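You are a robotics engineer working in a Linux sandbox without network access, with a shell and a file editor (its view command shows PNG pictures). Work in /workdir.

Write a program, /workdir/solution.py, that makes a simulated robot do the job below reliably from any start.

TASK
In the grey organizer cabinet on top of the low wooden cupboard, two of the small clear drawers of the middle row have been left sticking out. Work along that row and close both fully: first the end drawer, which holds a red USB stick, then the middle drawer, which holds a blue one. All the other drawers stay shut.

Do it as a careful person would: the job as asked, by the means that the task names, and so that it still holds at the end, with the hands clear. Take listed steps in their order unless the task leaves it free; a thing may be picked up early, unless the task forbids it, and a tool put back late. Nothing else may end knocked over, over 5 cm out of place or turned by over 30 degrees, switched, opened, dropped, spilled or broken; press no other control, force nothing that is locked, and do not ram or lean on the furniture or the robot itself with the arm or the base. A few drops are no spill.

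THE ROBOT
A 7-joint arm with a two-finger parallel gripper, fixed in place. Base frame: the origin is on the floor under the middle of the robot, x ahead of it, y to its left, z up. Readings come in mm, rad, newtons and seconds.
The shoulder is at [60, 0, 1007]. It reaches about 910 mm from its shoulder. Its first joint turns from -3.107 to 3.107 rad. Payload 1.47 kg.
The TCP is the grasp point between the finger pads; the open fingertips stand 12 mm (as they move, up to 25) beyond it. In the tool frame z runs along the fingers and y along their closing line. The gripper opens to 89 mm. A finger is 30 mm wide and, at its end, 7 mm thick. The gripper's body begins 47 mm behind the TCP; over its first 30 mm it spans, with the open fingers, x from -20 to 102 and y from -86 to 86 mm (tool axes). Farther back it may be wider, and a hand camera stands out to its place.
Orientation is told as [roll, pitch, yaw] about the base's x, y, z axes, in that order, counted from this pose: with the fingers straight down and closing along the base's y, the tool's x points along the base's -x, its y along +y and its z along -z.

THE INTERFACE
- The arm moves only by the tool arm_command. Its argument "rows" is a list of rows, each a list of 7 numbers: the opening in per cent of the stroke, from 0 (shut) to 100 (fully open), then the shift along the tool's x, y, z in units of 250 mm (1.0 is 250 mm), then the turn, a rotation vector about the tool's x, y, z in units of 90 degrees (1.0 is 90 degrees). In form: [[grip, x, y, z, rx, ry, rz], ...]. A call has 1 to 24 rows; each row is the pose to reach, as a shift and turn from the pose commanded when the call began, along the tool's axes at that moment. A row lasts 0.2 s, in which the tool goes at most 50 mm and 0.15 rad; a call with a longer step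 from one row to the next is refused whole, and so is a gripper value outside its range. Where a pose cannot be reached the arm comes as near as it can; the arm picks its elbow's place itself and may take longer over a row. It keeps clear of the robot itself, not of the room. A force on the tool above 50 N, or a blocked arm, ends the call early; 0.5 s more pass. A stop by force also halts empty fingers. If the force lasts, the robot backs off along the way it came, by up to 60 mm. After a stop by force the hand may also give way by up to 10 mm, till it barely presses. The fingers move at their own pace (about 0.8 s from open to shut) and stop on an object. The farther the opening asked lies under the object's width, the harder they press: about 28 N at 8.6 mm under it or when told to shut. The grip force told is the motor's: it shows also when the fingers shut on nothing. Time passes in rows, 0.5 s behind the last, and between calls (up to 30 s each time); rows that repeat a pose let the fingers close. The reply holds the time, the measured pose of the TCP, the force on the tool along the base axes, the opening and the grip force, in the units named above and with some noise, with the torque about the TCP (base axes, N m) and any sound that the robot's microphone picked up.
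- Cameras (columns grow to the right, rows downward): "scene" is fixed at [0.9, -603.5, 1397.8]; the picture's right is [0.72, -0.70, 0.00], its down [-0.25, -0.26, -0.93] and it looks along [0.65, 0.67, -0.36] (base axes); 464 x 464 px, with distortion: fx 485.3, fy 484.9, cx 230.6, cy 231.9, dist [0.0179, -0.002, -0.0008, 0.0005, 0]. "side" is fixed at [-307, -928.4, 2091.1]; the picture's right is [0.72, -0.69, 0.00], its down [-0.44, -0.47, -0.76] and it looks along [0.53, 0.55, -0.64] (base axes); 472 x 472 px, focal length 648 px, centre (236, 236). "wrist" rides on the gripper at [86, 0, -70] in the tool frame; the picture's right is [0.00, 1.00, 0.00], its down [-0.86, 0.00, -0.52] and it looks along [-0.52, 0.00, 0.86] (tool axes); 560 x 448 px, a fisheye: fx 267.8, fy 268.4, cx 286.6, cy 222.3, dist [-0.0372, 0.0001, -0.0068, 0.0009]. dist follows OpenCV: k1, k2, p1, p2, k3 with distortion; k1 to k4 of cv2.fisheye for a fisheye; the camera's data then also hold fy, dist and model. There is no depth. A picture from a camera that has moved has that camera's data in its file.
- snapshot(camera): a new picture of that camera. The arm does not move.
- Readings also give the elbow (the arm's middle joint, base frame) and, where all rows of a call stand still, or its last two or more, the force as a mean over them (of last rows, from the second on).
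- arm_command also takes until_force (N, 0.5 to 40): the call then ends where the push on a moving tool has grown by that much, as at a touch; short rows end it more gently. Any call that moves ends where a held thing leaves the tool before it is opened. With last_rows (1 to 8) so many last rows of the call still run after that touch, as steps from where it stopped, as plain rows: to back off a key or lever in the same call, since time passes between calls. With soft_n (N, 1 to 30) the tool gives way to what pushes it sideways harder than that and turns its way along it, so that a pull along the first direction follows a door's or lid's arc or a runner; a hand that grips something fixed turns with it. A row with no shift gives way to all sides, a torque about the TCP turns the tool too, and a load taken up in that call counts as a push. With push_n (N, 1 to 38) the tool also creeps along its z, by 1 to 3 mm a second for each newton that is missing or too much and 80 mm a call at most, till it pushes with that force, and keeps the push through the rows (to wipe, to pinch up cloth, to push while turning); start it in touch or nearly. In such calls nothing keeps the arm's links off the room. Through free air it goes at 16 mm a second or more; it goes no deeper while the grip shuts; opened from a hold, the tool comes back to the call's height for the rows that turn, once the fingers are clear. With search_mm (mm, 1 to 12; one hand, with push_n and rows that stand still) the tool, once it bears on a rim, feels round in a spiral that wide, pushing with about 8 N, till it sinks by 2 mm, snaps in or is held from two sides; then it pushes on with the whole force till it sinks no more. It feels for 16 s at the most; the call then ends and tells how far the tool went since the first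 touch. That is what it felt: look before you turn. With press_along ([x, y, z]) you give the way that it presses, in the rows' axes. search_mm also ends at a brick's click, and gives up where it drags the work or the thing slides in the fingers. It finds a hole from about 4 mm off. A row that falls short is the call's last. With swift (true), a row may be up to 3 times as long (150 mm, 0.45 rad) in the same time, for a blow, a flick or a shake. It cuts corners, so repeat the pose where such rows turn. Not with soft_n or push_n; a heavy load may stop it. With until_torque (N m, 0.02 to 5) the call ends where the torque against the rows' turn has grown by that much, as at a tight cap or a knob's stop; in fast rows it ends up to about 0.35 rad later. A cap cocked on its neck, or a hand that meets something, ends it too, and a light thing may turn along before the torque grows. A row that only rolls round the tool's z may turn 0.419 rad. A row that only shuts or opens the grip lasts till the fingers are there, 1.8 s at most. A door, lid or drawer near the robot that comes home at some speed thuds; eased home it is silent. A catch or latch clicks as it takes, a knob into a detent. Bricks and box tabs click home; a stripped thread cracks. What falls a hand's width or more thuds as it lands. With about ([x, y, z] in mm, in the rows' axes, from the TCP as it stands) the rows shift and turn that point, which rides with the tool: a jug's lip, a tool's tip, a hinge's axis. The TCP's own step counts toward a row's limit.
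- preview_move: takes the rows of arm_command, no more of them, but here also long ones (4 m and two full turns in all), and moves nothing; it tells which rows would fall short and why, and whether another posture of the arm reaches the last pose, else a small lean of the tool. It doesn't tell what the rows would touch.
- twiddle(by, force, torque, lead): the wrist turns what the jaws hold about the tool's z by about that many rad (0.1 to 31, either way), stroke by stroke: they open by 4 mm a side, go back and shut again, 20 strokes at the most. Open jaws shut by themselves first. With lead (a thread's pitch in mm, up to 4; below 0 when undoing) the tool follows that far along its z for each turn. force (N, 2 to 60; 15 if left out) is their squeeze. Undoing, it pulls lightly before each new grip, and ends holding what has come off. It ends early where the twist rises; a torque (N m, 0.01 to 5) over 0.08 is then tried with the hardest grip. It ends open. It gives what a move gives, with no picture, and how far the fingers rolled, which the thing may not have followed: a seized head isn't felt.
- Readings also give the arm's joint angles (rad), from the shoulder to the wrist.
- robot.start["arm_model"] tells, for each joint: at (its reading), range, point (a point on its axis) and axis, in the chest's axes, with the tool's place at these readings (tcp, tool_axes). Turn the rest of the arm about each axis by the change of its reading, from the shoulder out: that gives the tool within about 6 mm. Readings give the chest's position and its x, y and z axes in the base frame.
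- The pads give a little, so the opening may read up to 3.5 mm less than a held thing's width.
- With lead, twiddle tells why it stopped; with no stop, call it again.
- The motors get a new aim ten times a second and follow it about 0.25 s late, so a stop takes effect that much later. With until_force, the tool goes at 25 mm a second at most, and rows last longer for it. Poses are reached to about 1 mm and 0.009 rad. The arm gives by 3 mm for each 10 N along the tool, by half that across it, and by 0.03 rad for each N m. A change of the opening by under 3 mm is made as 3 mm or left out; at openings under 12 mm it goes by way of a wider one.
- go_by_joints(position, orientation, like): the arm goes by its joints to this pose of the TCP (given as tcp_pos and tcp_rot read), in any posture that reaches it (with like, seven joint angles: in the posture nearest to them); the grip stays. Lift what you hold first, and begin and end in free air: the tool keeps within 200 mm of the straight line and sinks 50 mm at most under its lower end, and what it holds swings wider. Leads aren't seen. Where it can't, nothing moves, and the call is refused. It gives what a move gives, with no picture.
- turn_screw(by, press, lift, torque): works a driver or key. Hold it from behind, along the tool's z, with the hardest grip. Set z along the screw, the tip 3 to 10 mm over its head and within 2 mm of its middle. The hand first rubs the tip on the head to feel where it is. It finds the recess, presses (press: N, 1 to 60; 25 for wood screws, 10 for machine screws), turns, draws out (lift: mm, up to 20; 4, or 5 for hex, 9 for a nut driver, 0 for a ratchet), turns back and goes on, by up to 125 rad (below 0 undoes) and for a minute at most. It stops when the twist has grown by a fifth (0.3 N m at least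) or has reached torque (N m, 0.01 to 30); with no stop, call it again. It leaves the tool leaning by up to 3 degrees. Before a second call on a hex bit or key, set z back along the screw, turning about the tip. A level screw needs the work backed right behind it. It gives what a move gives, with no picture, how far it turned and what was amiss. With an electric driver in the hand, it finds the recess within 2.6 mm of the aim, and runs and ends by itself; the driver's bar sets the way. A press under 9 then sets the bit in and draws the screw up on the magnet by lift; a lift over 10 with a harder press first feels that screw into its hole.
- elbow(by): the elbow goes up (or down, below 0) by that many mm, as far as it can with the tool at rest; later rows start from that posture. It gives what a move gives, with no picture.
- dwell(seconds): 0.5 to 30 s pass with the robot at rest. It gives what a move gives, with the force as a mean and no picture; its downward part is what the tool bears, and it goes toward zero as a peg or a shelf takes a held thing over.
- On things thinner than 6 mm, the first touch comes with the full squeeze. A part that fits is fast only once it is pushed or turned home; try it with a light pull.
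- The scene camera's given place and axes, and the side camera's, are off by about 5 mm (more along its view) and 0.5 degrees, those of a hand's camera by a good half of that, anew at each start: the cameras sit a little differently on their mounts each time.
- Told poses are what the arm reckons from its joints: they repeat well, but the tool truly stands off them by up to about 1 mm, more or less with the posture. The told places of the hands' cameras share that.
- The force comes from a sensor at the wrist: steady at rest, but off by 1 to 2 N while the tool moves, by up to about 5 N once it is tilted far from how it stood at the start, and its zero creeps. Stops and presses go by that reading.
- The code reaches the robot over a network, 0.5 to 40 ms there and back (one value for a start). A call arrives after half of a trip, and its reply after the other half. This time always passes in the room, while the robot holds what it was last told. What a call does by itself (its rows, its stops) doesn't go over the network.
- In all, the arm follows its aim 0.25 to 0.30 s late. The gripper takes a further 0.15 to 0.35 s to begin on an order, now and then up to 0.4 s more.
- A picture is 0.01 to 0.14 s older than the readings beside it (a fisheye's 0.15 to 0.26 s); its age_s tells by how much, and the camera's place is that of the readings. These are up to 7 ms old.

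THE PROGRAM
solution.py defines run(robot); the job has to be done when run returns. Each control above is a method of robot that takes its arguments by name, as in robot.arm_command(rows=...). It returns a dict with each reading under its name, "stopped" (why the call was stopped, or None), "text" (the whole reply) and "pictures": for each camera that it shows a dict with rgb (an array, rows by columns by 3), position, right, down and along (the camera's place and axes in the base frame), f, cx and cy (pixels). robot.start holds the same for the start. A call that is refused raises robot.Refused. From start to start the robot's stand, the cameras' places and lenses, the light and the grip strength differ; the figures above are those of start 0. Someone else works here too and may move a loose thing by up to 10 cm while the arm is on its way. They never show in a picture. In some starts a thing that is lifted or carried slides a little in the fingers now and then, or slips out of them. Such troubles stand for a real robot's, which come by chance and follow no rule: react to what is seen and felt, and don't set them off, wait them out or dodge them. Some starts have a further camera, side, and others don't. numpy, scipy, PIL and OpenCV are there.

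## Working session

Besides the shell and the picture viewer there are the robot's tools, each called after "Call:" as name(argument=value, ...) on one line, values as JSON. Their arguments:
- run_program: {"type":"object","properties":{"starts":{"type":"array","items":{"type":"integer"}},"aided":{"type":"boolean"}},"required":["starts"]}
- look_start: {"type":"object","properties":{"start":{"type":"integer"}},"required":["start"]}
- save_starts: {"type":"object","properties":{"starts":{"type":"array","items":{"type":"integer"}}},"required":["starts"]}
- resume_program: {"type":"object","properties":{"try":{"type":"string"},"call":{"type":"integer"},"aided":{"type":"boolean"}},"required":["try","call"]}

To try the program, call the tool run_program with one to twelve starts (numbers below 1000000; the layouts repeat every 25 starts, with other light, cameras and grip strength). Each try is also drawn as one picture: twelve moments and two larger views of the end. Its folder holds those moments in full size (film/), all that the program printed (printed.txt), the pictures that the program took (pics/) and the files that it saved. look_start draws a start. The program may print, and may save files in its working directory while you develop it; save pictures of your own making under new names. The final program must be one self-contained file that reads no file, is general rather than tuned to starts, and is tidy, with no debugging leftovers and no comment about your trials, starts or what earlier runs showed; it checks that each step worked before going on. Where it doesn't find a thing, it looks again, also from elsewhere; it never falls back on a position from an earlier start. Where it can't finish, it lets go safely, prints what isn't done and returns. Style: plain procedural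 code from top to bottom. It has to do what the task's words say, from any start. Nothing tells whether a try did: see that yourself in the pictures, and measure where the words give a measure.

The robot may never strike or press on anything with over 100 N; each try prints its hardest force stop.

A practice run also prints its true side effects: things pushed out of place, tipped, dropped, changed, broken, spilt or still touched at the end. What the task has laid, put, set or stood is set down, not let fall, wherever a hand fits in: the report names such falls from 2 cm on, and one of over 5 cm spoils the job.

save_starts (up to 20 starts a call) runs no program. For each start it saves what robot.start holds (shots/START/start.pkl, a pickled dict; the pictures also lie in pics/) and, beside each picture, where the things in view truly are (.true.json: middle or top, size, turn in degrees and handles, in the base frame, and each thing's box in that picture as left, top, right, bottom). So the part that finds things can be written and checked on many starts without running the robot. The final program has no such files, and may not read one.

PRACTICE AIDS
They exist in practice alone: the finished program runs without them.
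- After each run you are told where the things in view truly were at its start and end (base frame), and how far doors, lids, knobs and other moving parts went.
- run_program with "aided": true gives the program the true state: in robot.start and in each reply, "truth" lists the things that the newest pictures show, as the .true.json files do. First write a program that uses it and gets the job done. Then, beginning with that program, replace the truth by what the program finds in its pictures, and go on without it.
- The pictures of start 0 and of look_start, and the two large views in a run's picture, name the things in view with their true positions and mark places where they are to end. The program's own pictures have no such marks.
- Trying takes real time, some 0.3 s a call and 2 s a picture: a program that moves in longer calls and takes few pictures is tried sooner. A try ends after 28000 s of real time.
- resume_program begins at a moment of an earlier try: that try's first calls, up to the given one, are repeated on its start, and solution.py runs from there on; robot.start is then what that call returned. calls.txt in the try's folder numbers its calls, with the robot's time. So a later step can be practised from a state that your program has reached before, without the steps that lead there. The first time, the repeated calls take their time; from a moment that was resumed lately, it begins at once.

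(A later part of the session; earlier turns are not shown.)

View /workdir/pics/all_scene.png

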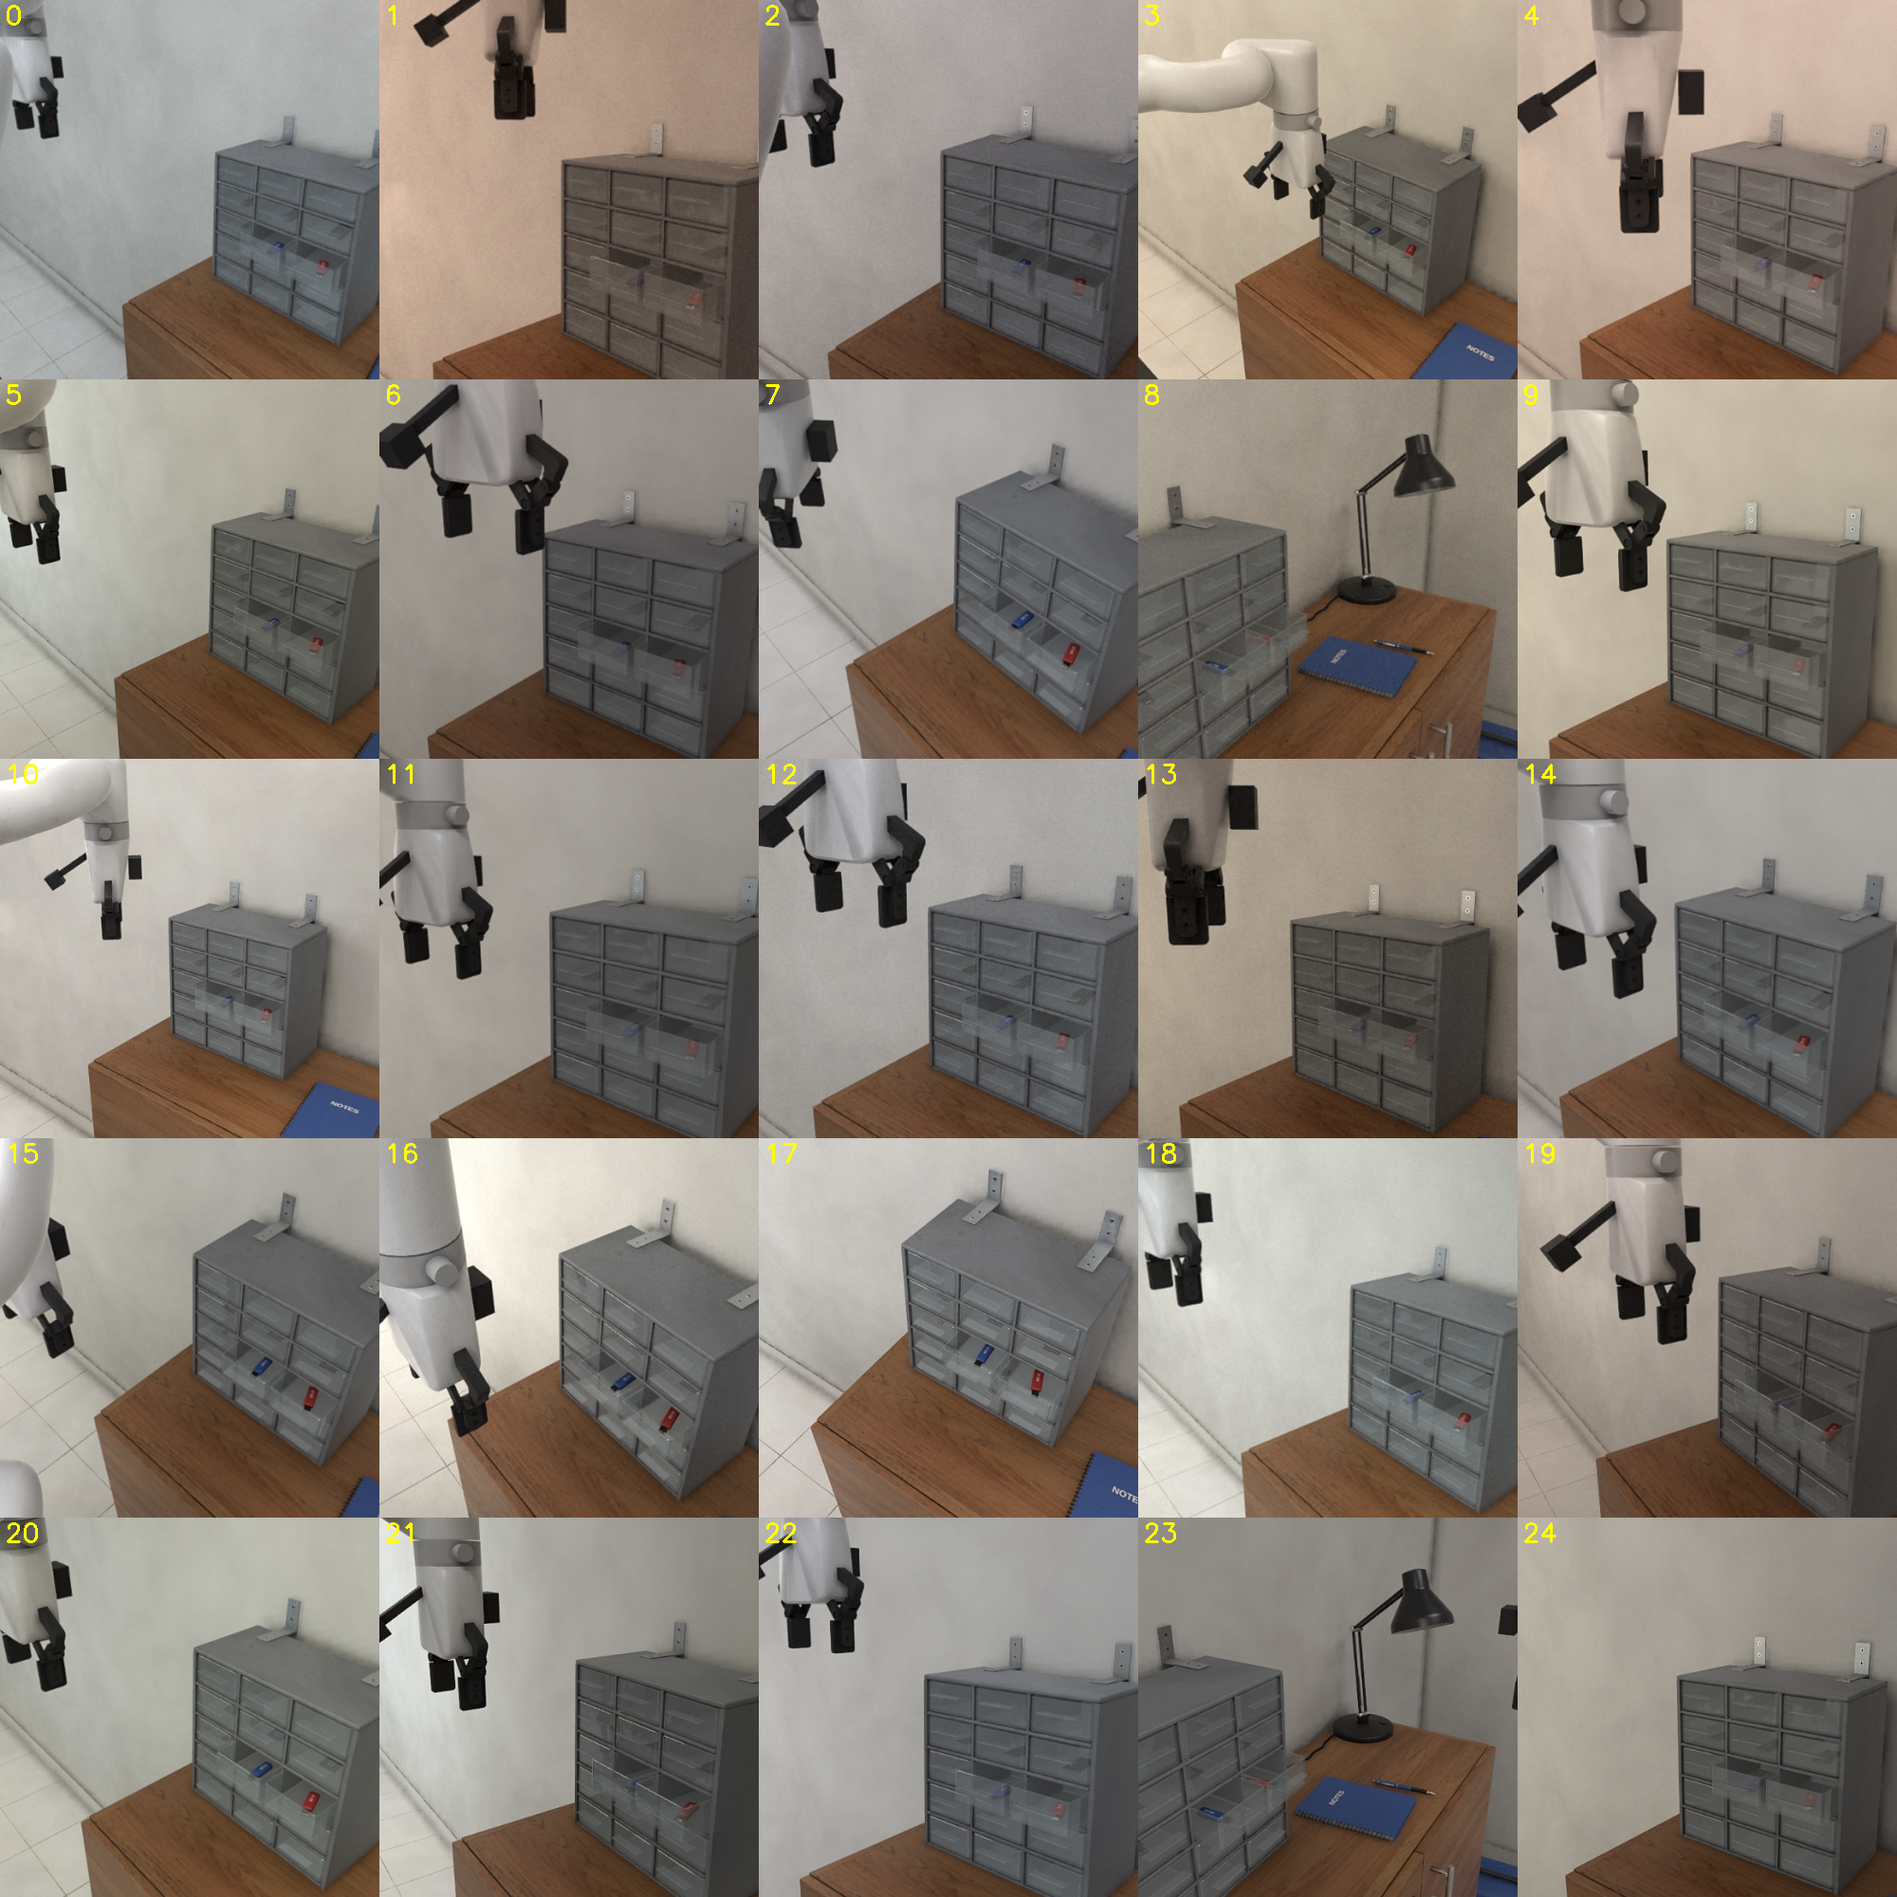

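View /workdir/pics/all_wrist.png

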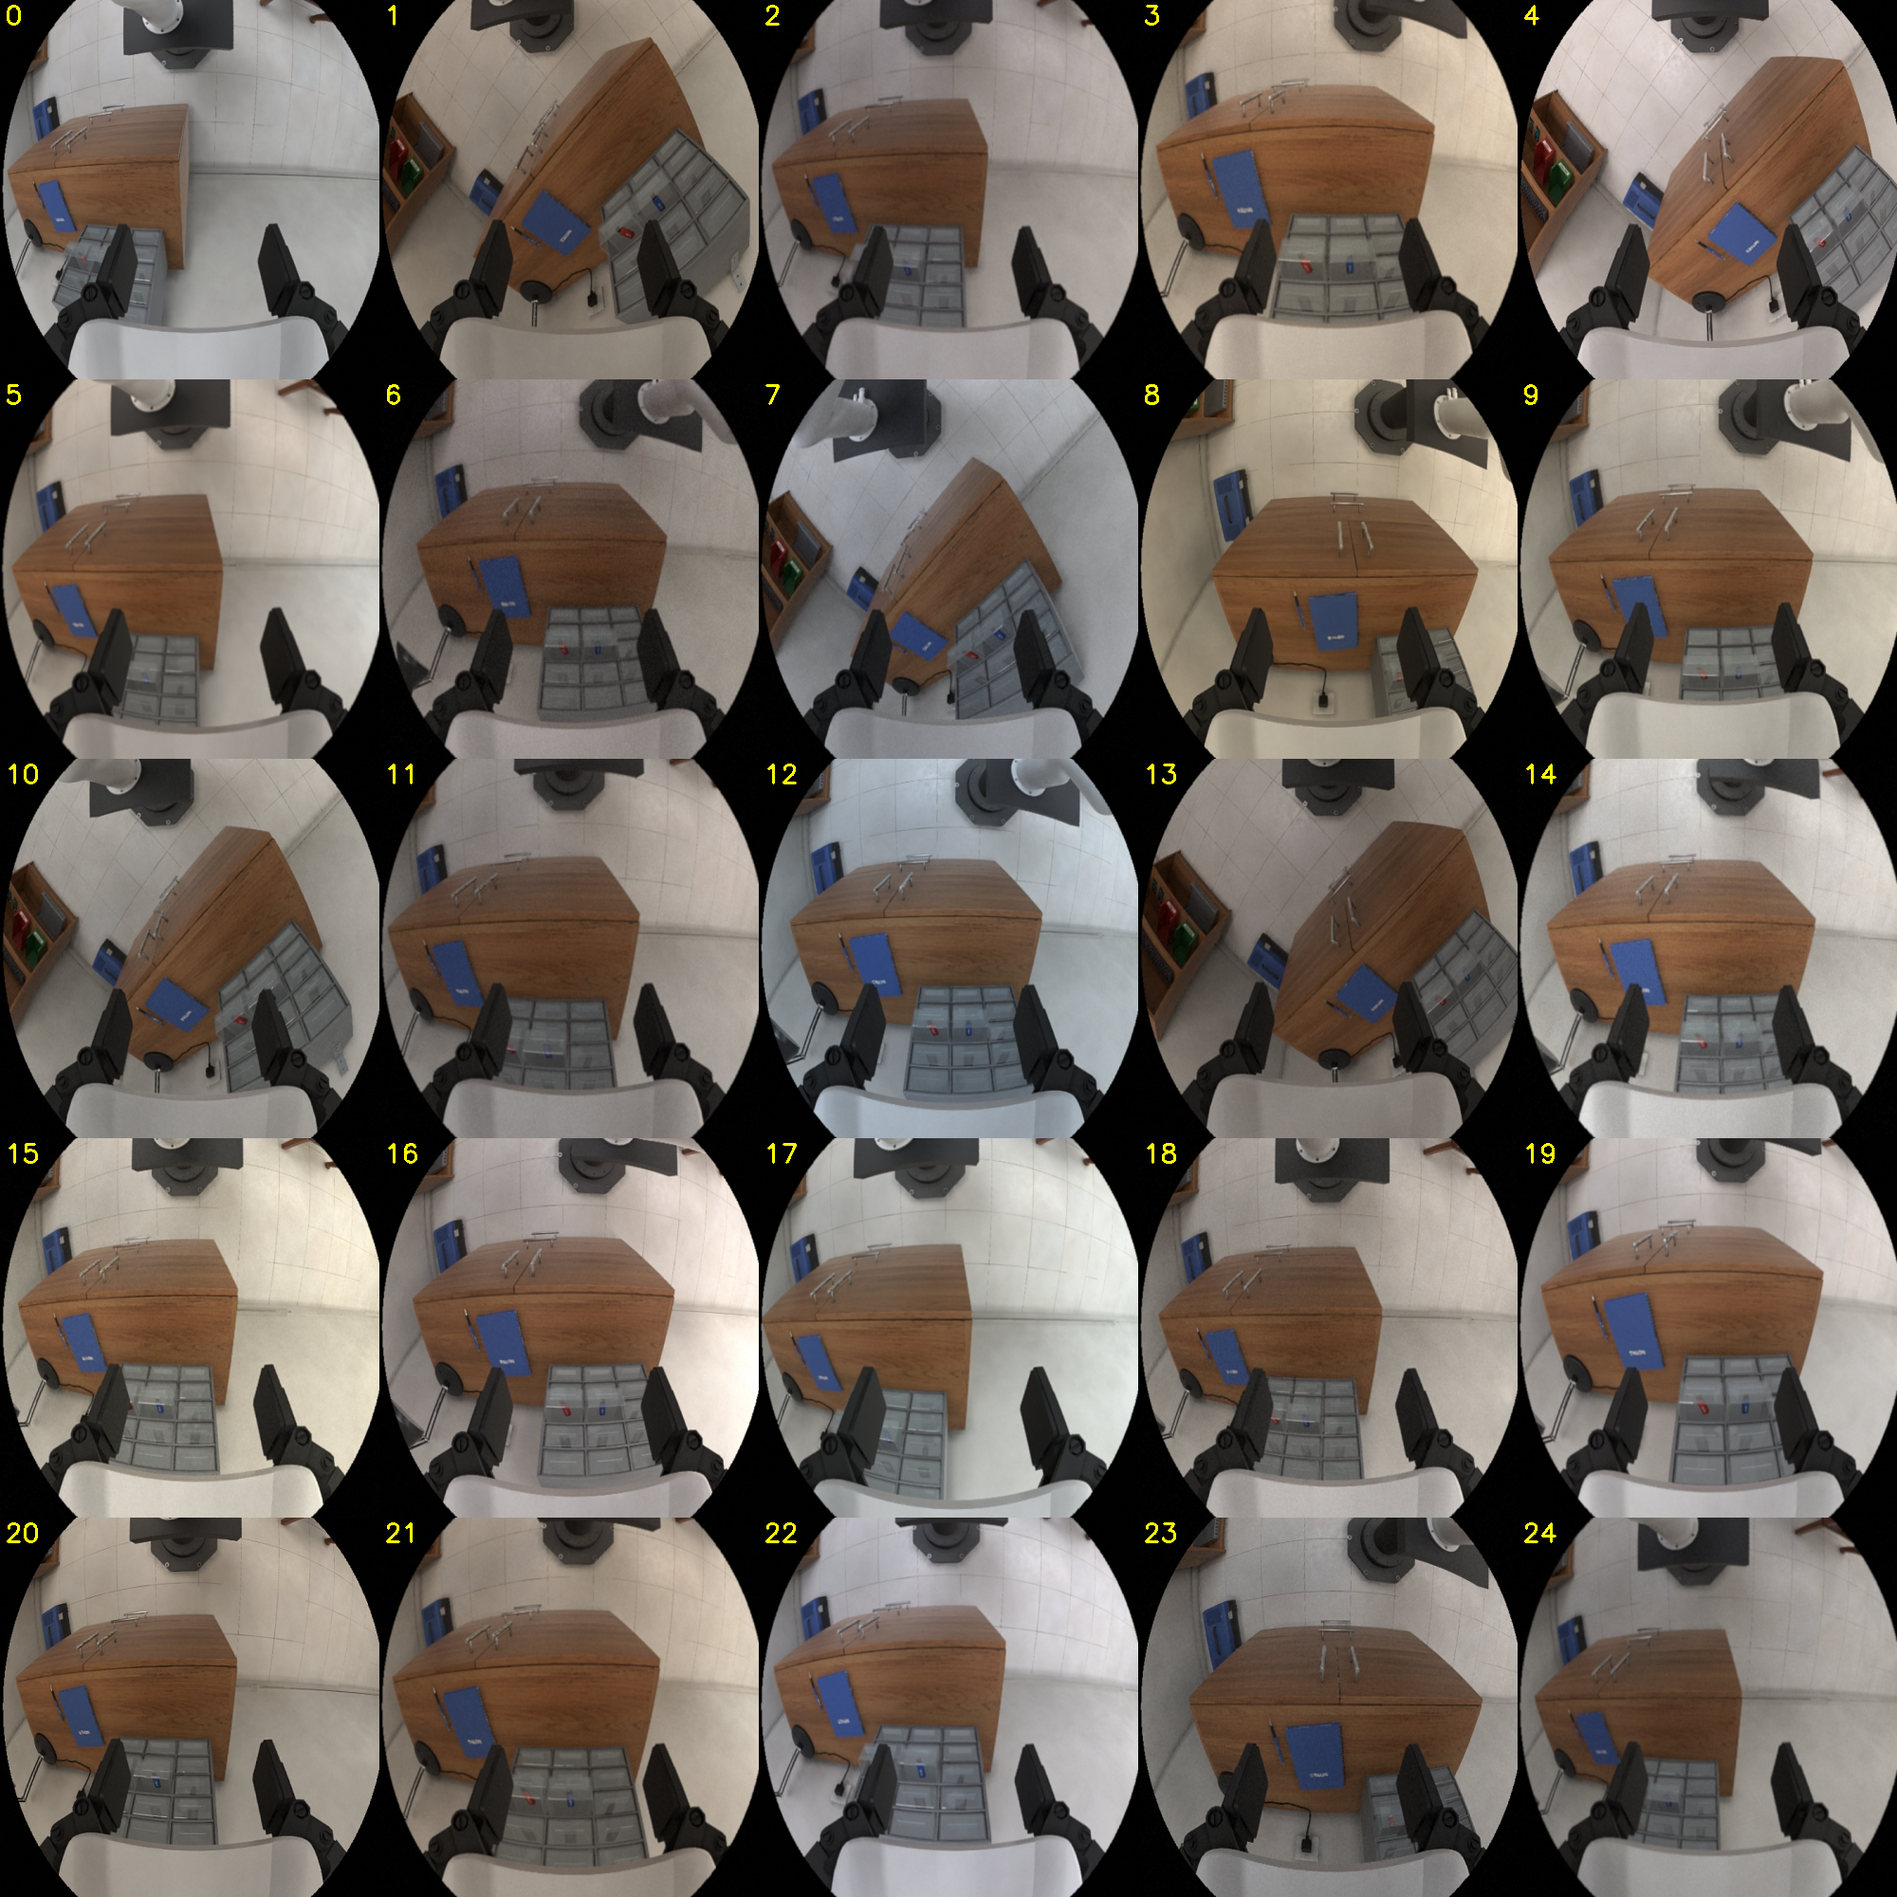

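View /workdir/pics/all_side.png

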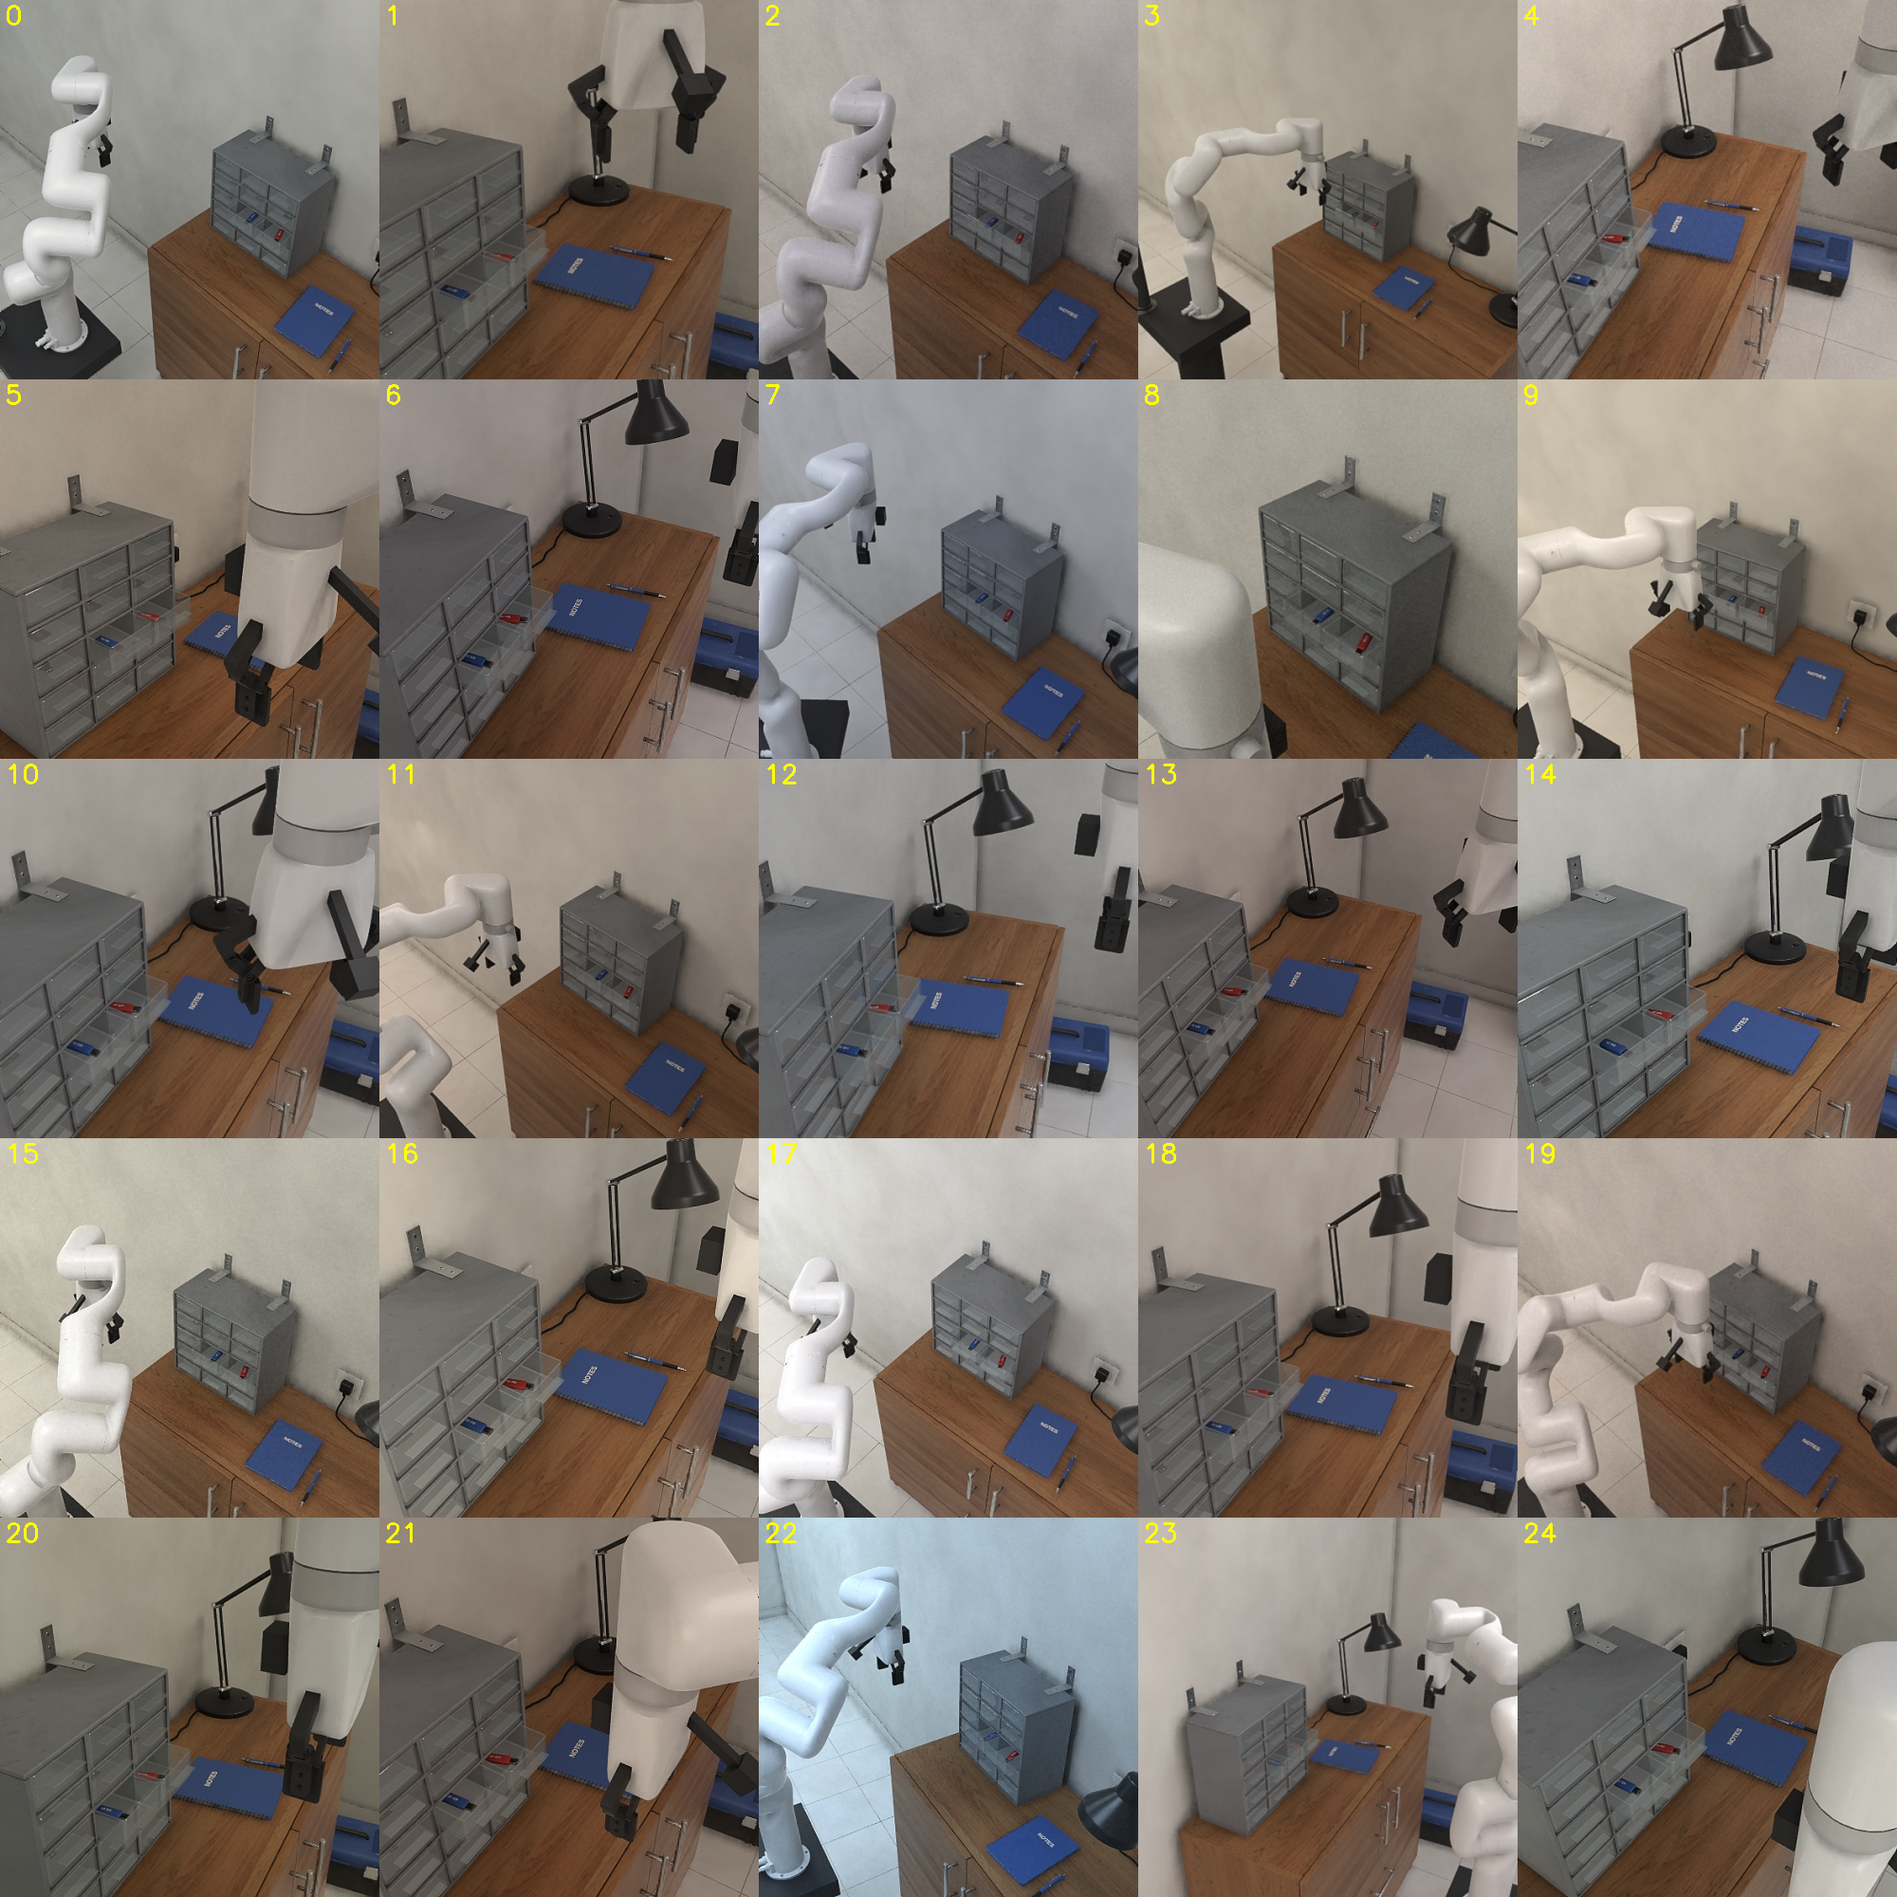

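```bash
cd /workdir; cat > dev_zoom.py <<'E'
import pickle,cv2,numpy as np
def crop(s,c,x0,y0,w,h,k):
    im=pickle.load(open(f'shots/{s}/start.pkl','rb'))['pictures'][c]['rgb']
    im=im[y0:y0+h,x0:x0+w]
    im=np.clip(im.astype(float)*1.5,0,255).astype(np.uint8)
    return cv2.resize(im,None,fx=k,fy=k,interpolation=cv2.INTER_CUBIC)[:,:,::-1]
a=crop(14,'side',0,150,260,310,3); b=crop(22,'scene',195,150,260,310,3)
cv2.imwrite('pics/z1.png',np.hstack([a,b]))
E
python3 dev_zoom.py; cat shots/23/pics/000_wrist.true.json; echo; cat shots/21/pics/000_side.true.json; python3 -c "
import pickle
for s in range(25):
    d=pickle.load(open(f'shots/{s}/start.pkl','rb')); w=d['pictures']['wrist']
    print(s,d['joint angles'],d['elbow'],w['f'],w['cx'],w['cy'],w['dist'],w['position']-d['tcp_pos'],w['along'], d['pictures']['scene'].get('model'),d['pictures']['side'].get('model'))
"
```

```text
{"time_s": 0.0, "things": [{"name": "third right parts cabinet drawer", "centre": [730.0, -150.0, 973.0], "handles": [[642.0, -150.0, 989.0]], "moves": "slides", "axis": [-1.0, 0.0, 0.0], "now": 50.0, "shut_open": [0.0, 133.0], "box": [346, 336, 404, 381]}, {"name": "third middle parts cabinet drawer", "centre": [730.0, -40.0, 973.0], "handles": [[642.0, -40.0, 989.0]], "moves": "slides", "axis": [-1.0, 0.0, 0.0], "now": 50.0, "shut_open": [0.0, 133.0], "box": [442, 325, 459, 345]}, {"name": "pen", "centre": [590.0, -480.0, 825.0], "size": [142.0, 12.0, 10.0], "yaw": -172.0, "tilt": 0, "foot_top_z": [820.0, 830.0], "box": [193, 238, 216, 292]}, {"name": "notebook", "centre": [640.0, -360.0, 826.0], "size": [155.0, 210.0, 13.0], "yaw": -84.0, "tilt": 0, "foot_top_z": [820.0, 833.0], "box": [217, 240, 307, 322]}]}
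{"time_s": 0.0, "things": [{"name": "third right parts cabinet drawer", "centre": [730.0, -150.0, 973.0], "handles": [[642.0, -150.0, 989.0]], "moves": "slides", "axis": [-1.0, 0.0, 0.0], "now": 50.0, "shut_open": [0.0, 133.0], "box": [130, 257, 210, 345]}, {"name": "third middle parts cabinet drawer", "centre": [730.0, -40.0, 973.0], "handles": [[642.0, -40.0, 989.0]], "moves": "slides", "axis": [-1.0, 0.0, 0.0], "now": 50.0, "shut_open": [0.0, 133.0], "box": [69, 306, 161, 405]}, {"name": "usb stick", "centre": [711.0, -40.0, 965.0], "size": [58.0, 18.0, 9.0], "yaw": -175.0, "tilt": 0, "foot_top_z": [960.0, 969.0], "box": [78, 342, 121, 366]}, {"name": "top middle parts cabinet drawer", "centre": [780.0, -40.0, 1102.0], "handles": [[692.0, -40.0, 1118.0]], "moves": "slides", "axis": [-1.0, 0.0, 0.0], "now": 0.0, "shut_open": [0.0, 133.0], "box": [49, 226, 118, 312]}, {"name": "usb stick", "centre": [711.0, -150.0, 965.0], "size": [58.0, 18.0, 9.0], "yaw": -160.0, "tilt": 0, "foot_top_z": [960.0, 969.0], "box": [130, 293, 174, 308]}, {"name": "top left parts cabinet drawer", "centre": [780.0, 69.0, 1102.0], "handles": [[692.0, 69.0, 1118.0]], "moves": "slides", "axis": [-1.0, 0.0, 0.0], "now": 0.0, "shut_open": [0.0, 133.0], "box": [0, 282, 52, 366]}, {"name": "1 GB memory module", "centre": [771.0, -40.0, 1026.0], "size": [69.0, 30.0, 2.0], "yaw": -179.0, "tilt": 0, "foot_top_z": [1025.0, 1027.0], "box": [65, 303, 84, 319]}, {"name": "second middle parts cabinet drawer", "centre": [780.0, -40.0, 1038.0], "handles": [[692.0, -40.0, 1053.0]], "moves": "slides", "axis": [-1.0, 0.0, 0.0], "now": 0.0, "shut_open": [0.0, 133.0], "box": [60, 270, 124, 352]}, {"name": "top right parts cabinet drawer", "centre": [780.0, -150.0, 1102.0], "handles": [[692.0, -150.0, 1118.0]], "moves":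 "slides", "axis": [-1.0, 0.0, 0.0], "now": 0.0, "shut_open": [0.0, 133.0], "box": [118, 180, 174, 255]}, {"name": "2 GB memory module", "centre": [772.0, 69.0, 1026.0], "size": [69.0, 30.0, 2.0], "yaw": 177.0, "tilt": 0, "foot_top_z": [1025.0, 1027.0], "box": [0, 364, 17, 378]}, {"name": "second left parts cabinet drawer", "centre": [780.0, 69.0, 1038.0], "handles": [[692.0, 69.0, 1053.0]], "moves": "slides", "axis": [-1.0, 0.0, 0.0], "now": 0.0, "shut_open": [0.0, 133.0], "box": [0, 327, 62, 419]}, {"name": "16 GB memory module", "centre": [771.0, -150.0, 1026.0], "size": [69.0, 30.0, 2.0], "yaw": -175.0, "tilt": 0, "foot_top_z": [1025.0, 1027.0], "box": [124, 252, 140, 266]}, {"name": "second right parts cabinet drawer", "centre": [780.0, -150.0, 1038.0], "handles": [[692.0, -150.0, 1053.0]], "moves": "slides", "axis": [-1.0, 0.0, 0.0], "now": 0.0, "shut_open": [0.0, 133.0], "box": [124, 221, 177, 294]}, {"name": "usb stick", "centre": [762.0, 69.0, 965.0], "size": [58.0, 18.0, 9.0], "yaw": 170.0, "tilt": 0, "foot_top_z": [960.0, 969.0]}, {"name": "third left parts cabinet drawer", "centre": [780.0, 69.0, 973.0], "handles": [[692.0, 69.0, 989.0]], "moves": "slides", "axis": [-1.0, 0.0, 0.0], "now": 0.0, "shut_open": [0.0, 133.0], "box": [0, 366, 71, 457]}, {"name": "fourth middle parts cabinet drawer", "centre": [780.0, -40.0, 909.0], "handles": [[692.0, -40.0, 924.0]], "moves": "slides", "axis": [-1.0, 0.0, 0.0], "now": 0.0, "shut_open": [0.0, 133.0], "box": [78, 343, 134, 419]}]}0 [1.255, -0.627, -0.428, 1.689, -0.274, 2.018, -2.36] [38.9, -133.1, 1272.0] 267.8 286.6 222.3 [-0.0372  0.0001 -0.0068  0.0009] [-86.8   0.   70.6] [ 0.5177 -0.0016 -0.8556] radial None
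1 [0.623, -0.044, -0.045, 1.267, -0.002, 1.918, -2.564] [94.0, 21.2, 1302.1] 267.8 286.6 222.3 [-0.0372  0.0001 -0.0068  0.0009] [-88.2   0.1  69.8] [ 5.162e-01  1.000e-04 -8.564e-01] radial None
2 [1.393, -0.508, -0.681, 1.609, -0.332, 1.923, -2.482] [73.0, -111.0, 1283.0] 267.8 286.6 222.3 [-0.0372  0.0001 -0.0068  0.0009] [-86.3  -0.6  70.5] [ 5.160e-01 -2.000e-04 -8.566e-01] radial None
3 [-0.74, -0.166, 0.134, 1.62, 0.023, 1.686, 2.536] [66.9, 3.1, 1305.1] 267.8 286.6 222.3 [-0.0372  0.0001 -0.0068  0.0009] [-87.9   0.4  69.2] [ 5.167e-01  3.000e-04 -8.562e-01] radial None
4 [1.328, -0.576, -0.691, 1.651, -0.38, 1.93, -2.56] [62.1, -129.8, 1274.7] 267.8 286.6 222.3 [-0.0372  0.0001 -0.0068  0.0009] [-85.9  -0.1  70.3] [ 0.5186 -0.0014 -0.855 ] radial None
5 [1.11, -0.672, -0.347, 1.909, -0.225, 1.868, -2.374] [12.1, -137.0, 1267.0] 267.8 286.6 222.3 [-0.0372  0.0001 -0.0068  0.0009] [-87.1  -0.1  70.6] [ 5.172e-01  2.000e-04 -8.558e-01] radial None
6 [-0.445, -0.218, -0.305, 1.405, -0.07, 1.946, 2.37] [40.0, -8.0, 1304.0] 267.8 286.6 222.3 [-0.0372  0.0001 -0.0068  0.0009] [-85.8  -0.4  70.5] [ 0.5181  0.0028 -0.8554] radial None
7 [0.977, -0.199, 0.012, 1.414, 0.002, 1.927, -2.152] [55.9, -4.9, 1305.0] 267.8 286.6 222.3 [-0.0372  0.0001 -0.0068  0.0009] [-86.1   0.4  70.4] [ 5.185e-01 -3.000e-04 -8.551e-01] radial None
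8 [-1.025, -0.075, -0.01, 1.468, 0.0, 1.749, 2.107] [75.0, -26.2, 1303.0] 267.8 286.6 222.3 [-0.0372  0.0001 -0.0068  0.0009] [-85.8   0.2  70.4] [ 5.166e-01  3.000e-04 -8.563e-01] radial None
9 [-0.571, -0.363, -0.222, 1.765, -0.079, 1.733, 2.351] [7.0, 21.0, 1298.9] 267.8 286.6 222.3 [-0.0372  0.0001 -0.0068  0.0009] [-87.   -0.4  71. ] [ 5.169e-01  5.000e-04 -8.561e-01] radial None
10 [0.749, -0.279, -0.024, 1.517, -0.007, 1.902, -2.419] [38.9, -22.0, 1303.0] 267.8 286.6 222.3 [-0.0372  0.0001 -0.0068  0.0009] [-86.4  -0.7  70.4] [ 0.5163  0.0012 -0.8564] radial None
11 [-1.332, -0.852, 0.756, 1.888, 0.574, 1.89, 2.567] [48.9, 198.0, 1228.9] 267.8 286.6 222.3 [-0.0372  0.0001 -0.0068  0.0009] [-85.7   0.4  70.6] [ 0.5172 -0.0009 -0.8559] radial None
12 [-0.501, -0.284, -0.199, 1.518, -0.058, 1.901, 2.431] [26.0, 6.9, 1303.0] 267.8 286.6 222.3 [-0.0372  0.0001 -0.0068  0.0009] [-86.7  -0.7  70.5] [ 0.5188  0.0013 -0.8549] radial None
13 [1.599, -0.784, -0.691, 1.602, -0.555, 2.119, -2.386] [97.9, -177.1, 1243.0] 267.8 286.6 222.3 [-0.0372  0.0001 -0.0068  0.0009] [-85.7   0.5  70.6] [ 5.165e-01 -4.000e-04 -8.563e-01] radial None
14 [-0.649, -0.408, 0.188, 1.768, 0.075, 1.775, 2.681] [11.0, 49.1, 1295.8] 267.8 286.6 222.3 [-0.0372  0.0001 -0.0068  0.0009] [-86.8  -0.1  70.4] [ 0.5159 -0.0013 -0.8567] radial None
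15 [1.546, -0.654, -0.674, 1.567, -0.447, 2.07, -2.384] [89.2, -147.1, 1264.0] 267.8 286.6 222.3 [-0.0372  0.0001 -0.0068  0.0009] [-86.   -0.4  70.4] [ 5.163e-01 -6.000e-04 -8.564e-01] radial None
16 [-1.777, -0.635, 0.763, 1.559, 0.473, 2.025, 2.243] [125.0, 133.0, 1264.9] 267.8 286.6 222.3 [-0.0372  0.0001 -0.0068  0.0009] [-86.7   0.   70.5] [ 5.158e-01 -3.000e-04 -8.567e-01] radial None
17 [1.066, -0.531, -0.375, 1.932, -0.188, 1.707, -2.428] [25.0, -102.1, 1284.1] 267.8 286.6 222.3 [-0.0372  0.0001 -0.0068  0.0009] [-85.6  -0.1  70.4] [ 5.175e-01 -6.000e-04 -8.557e-01] radial None
18 [1.258, -0.728, -0.494, 1.744, -0.361, 2.039, -2.433] [33.9, -160.1, 1256.2] 267.8 286.6 222.3 [-0.0372  0.0001 -0.0068  0.0009] [-86.8   0.4  70.8] [ 0.5156 -0.0009 -0.8568] radial None
19 [-2.065, -0.761, 0.969, 1.546, 0.672, 1.99, 2.204] [184.1, 139.0, 1240.0] 267.8 286.6 222.3 [-0.0372  0.0001 -0.0068  0.0009] [-85.7   0.9  70.8] [ 0.518  -0.0021 -0.8554] radial None
20 [1.251, -0.473, -0.646, 1.564, -0.298, 1.95, -2.594] [60.0, -100.9, 1287.0] 267.8 286.6 222.3 [-0.0372  0.0001 -0.0068  0.0009] [-86.1  -0.6  70.4] [ 0.5177  0.001  -0.8556] radial None
21 [-1.597, -0.806, 0.824, 1.759, 0.602, 1.93, 2.424] [103.1, 186.0, 1235.1] 267.8 286.6 222.3 [-0.0372  0.0001 -0.0068  0.0009] [-86.5   0.4  70.6] [ 5.148e-01  1.000e-04 -8.573e-01] radial None
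22 [1.593, -0.492, -0.944, 1.456, -0.426, 1.957, -2.599] [105.1, -109.9, 1279.8] 267.8 286.6 222.3 [-0.0372  0.0001 -0.0068  0.0009] [-86.7   0.   70.6] [ 0.5175 -0.0012 -0.8556] radial None
23 [-0.855, -0.155, -0.003, 1.693, 0.0, 1.604, 2.285] [64.0, -5.1, 1305.1] 267.8 286.6 222.3 [-0.0372  0.0001 -0.0068  0.0009] [-86.2  -0.3  70.5] [ 5.164e-01 -6.000e-04 -8.563e-01] radial None
24 [1.258, -0.644, -0.428, 1.723, -0.278, 2.002, -2.351] [38.1, -137.9, 1270.2] 267.8 286.6 222.3 [-0.0372  0.0001 -0.0068  0.0009] [-86.4   0.7  70.6] [ 5.153e-01 -5.000e-04 -8.570e-01] radial None
```

View /workdir/pics/z1.png

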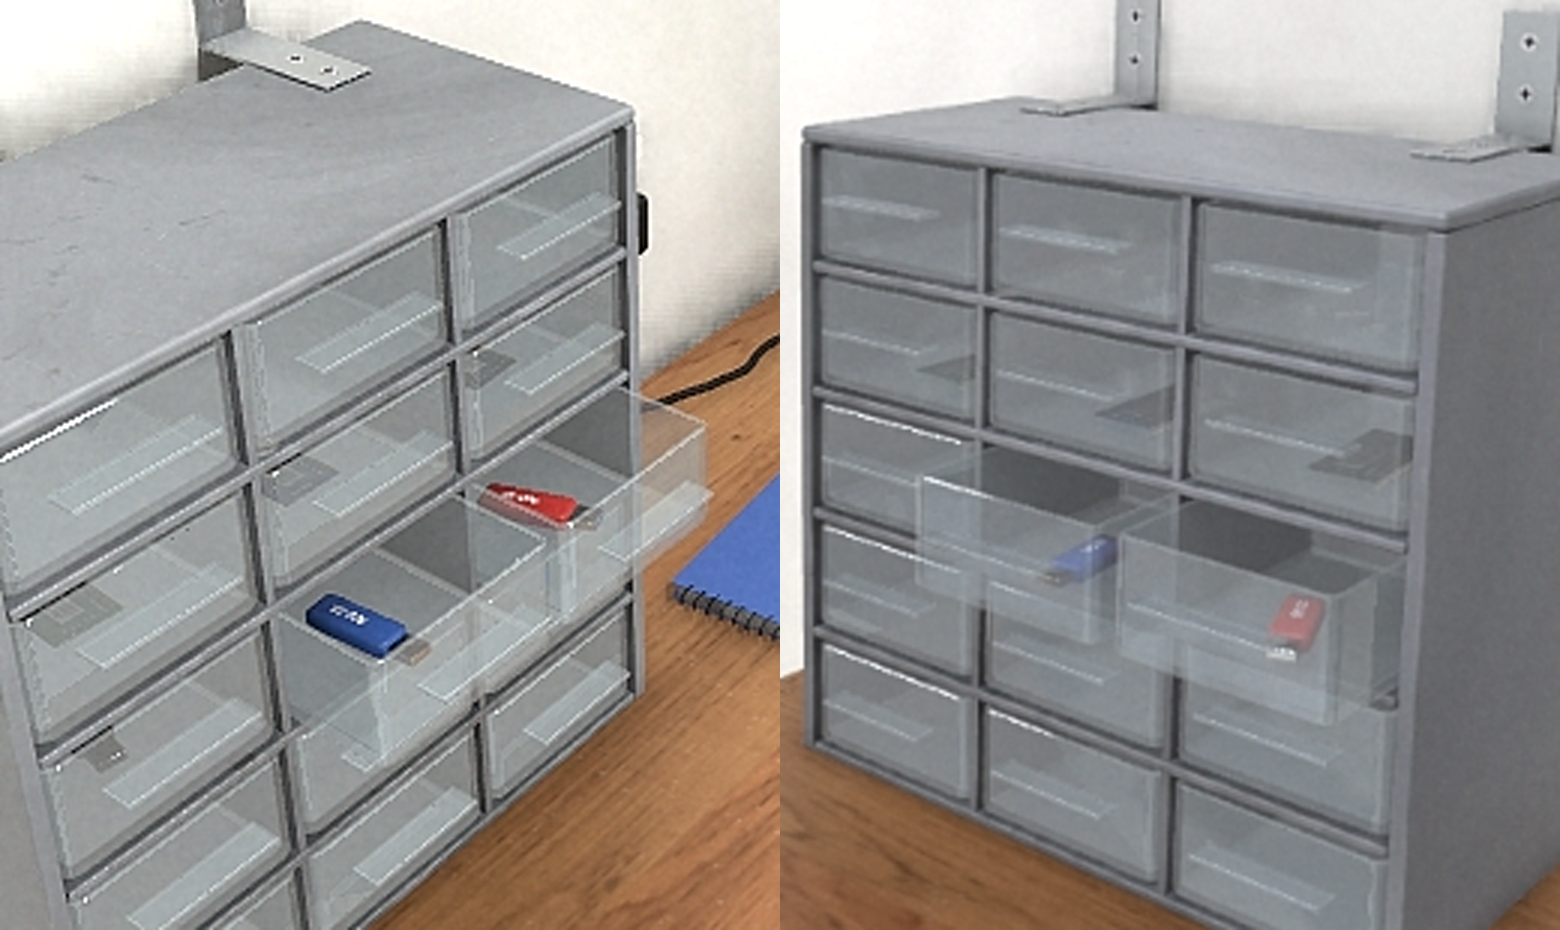

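```bash
cd /workdir; cat > solution.py <<'E'
import pickle
import numpy as np
from scipy.spatial.transform import Rotation as Rot

UP = np.array([0., 0., 1.])
DOWN_POSE = np.diag([-1., 1., -1.])

def pose_of(r):
    return np.array(r['tcp_pos'], float), Rot.from_euler('xyz', r['tcp_rot']).as_matrix() @ DOWN_POSE

def show(tag, r):
    print(tag, r['time_s'], r['tcp_pos'], r['tcp_rot'], 'F', r['ft_force'], 'q', r['joint angles'], 'el', r['elbow'], r['stopped'])

def move(robot, r, p, R, grip, step=30., **kw):
    p0, R0 = pose_of(r)
    d = R0.T @ (p - p0)
    w = Rot.from_matrix(R0.T @ R).as_rotvec()
    n = int(max(1, np.ceil(np.linalg.norm(d) / step), np.ceil(np.linalg.norm(w) / 0.13)))
    assert n <= 24
    rows = [[grip, *(d * k / n / 250), *(w * k / n / (np.pi / 2))] for k in range(1, n + 1)]
    return robot.arm_command(rows=[[float(v) for v in x] for x in rows], **kw)

def run(robot):
    r = robot.start
    th = {t['name']: t for t in r['truth']}
    red, blue = th['third right parts cabinet drawer'], th['third middle parts cabinet drawer']
    n = -np.array(blue['axis'], float); n /= np.linalg.norm(n)
    left = np.cross(UP, n)
    hb, hr = np.array(blue['handles'][0]), np.array(red['handles'][0])
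    O = hb + 60 * n
    Rp = np.column_stack([UP, -left, n])
    p, R = pose_of(r)
    a = np.arctan2(n @ R[:, 1], n @ R[:, 0])
    q7 = r['joint angles'][6]
    a = min((a - 2*np.pi, a, a + 2*np.pi), key=lambda v: abs(q7 + v))
    print('roll', a)
    r = robot.arm_command(rows=[[100, 0, 0, 0, 0, 0, float(a * k / 12 / (np.pi / 2))] for k in range(1, 13)])
    show('rolled', r); print(r['text']); print(r.get('pictures', {}).keys())
    shots = []
    for back, side, up in [(200, 0, 130), (160, 0, 60), (160, -110, 60), (130, -110, 0)]:
        r = move(robot, r, O - back * n + side * left + up * UP, Rp, 100)
        show('view', r)
        s = robot.snapshot(camera='wrist')
        shots.append(s['pictures']['wrist'])
    print(s.keys(), s['text'])
    for h in (hr, hb):
        r = move(robot, r, h - 60 * n, Rp, 0); show('pre', r)
        r = robot.arm_command(rows=[[0, 0, 0, 0, 0, 0, 0]] * 4); show('shut', r); print(r['text'])
        shots.append(robot.snapshot(camera='wrist')['pictures']['wrist'])
        robot.snapshot(camera='scene')
        for i in range(40):
            r = robot.arm_command(rows=[[0, 0, 0, (4 if i > 0 else 20) / 250, 0, 0, 0]] * 3)
            f = np.array(r['ft_force'])
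            print(i, 'd %.1f' % ((np.array(r['tcp_pos']) - h) @ n), 'f %.1f' % (-f @ n), r['ft_force'], r['torque'], r['stopped'], [l for l in r['text'].split('\n') if 'sound' in l or 'hear' in l])
            if -f @ n > 20:
                break
        print(r['text'])
        robot.snapshot(camera='scene'); robot.snapshot(camera='side')
        shots.append(robot.snapshot(camera='wrist')['pictures']['wrist'])
        r = move(robot, r, h - 60 * n, Rp, 0); show('back', r)
    for back, side, up in [(160, 0, 60), (200, 0, 130)]:
        r = move(robot, r, O - back * n + side * left + up * UP, Rp, 100)
        show('view', r)
        shots.append(robot.snapshot(camera='wrist')['pictures']['wrist'])
    pickle.dump(dict(shots=shots, O=O, n=n), open('views.pkl', 'wb'))
E
```

```text
(no output)
```

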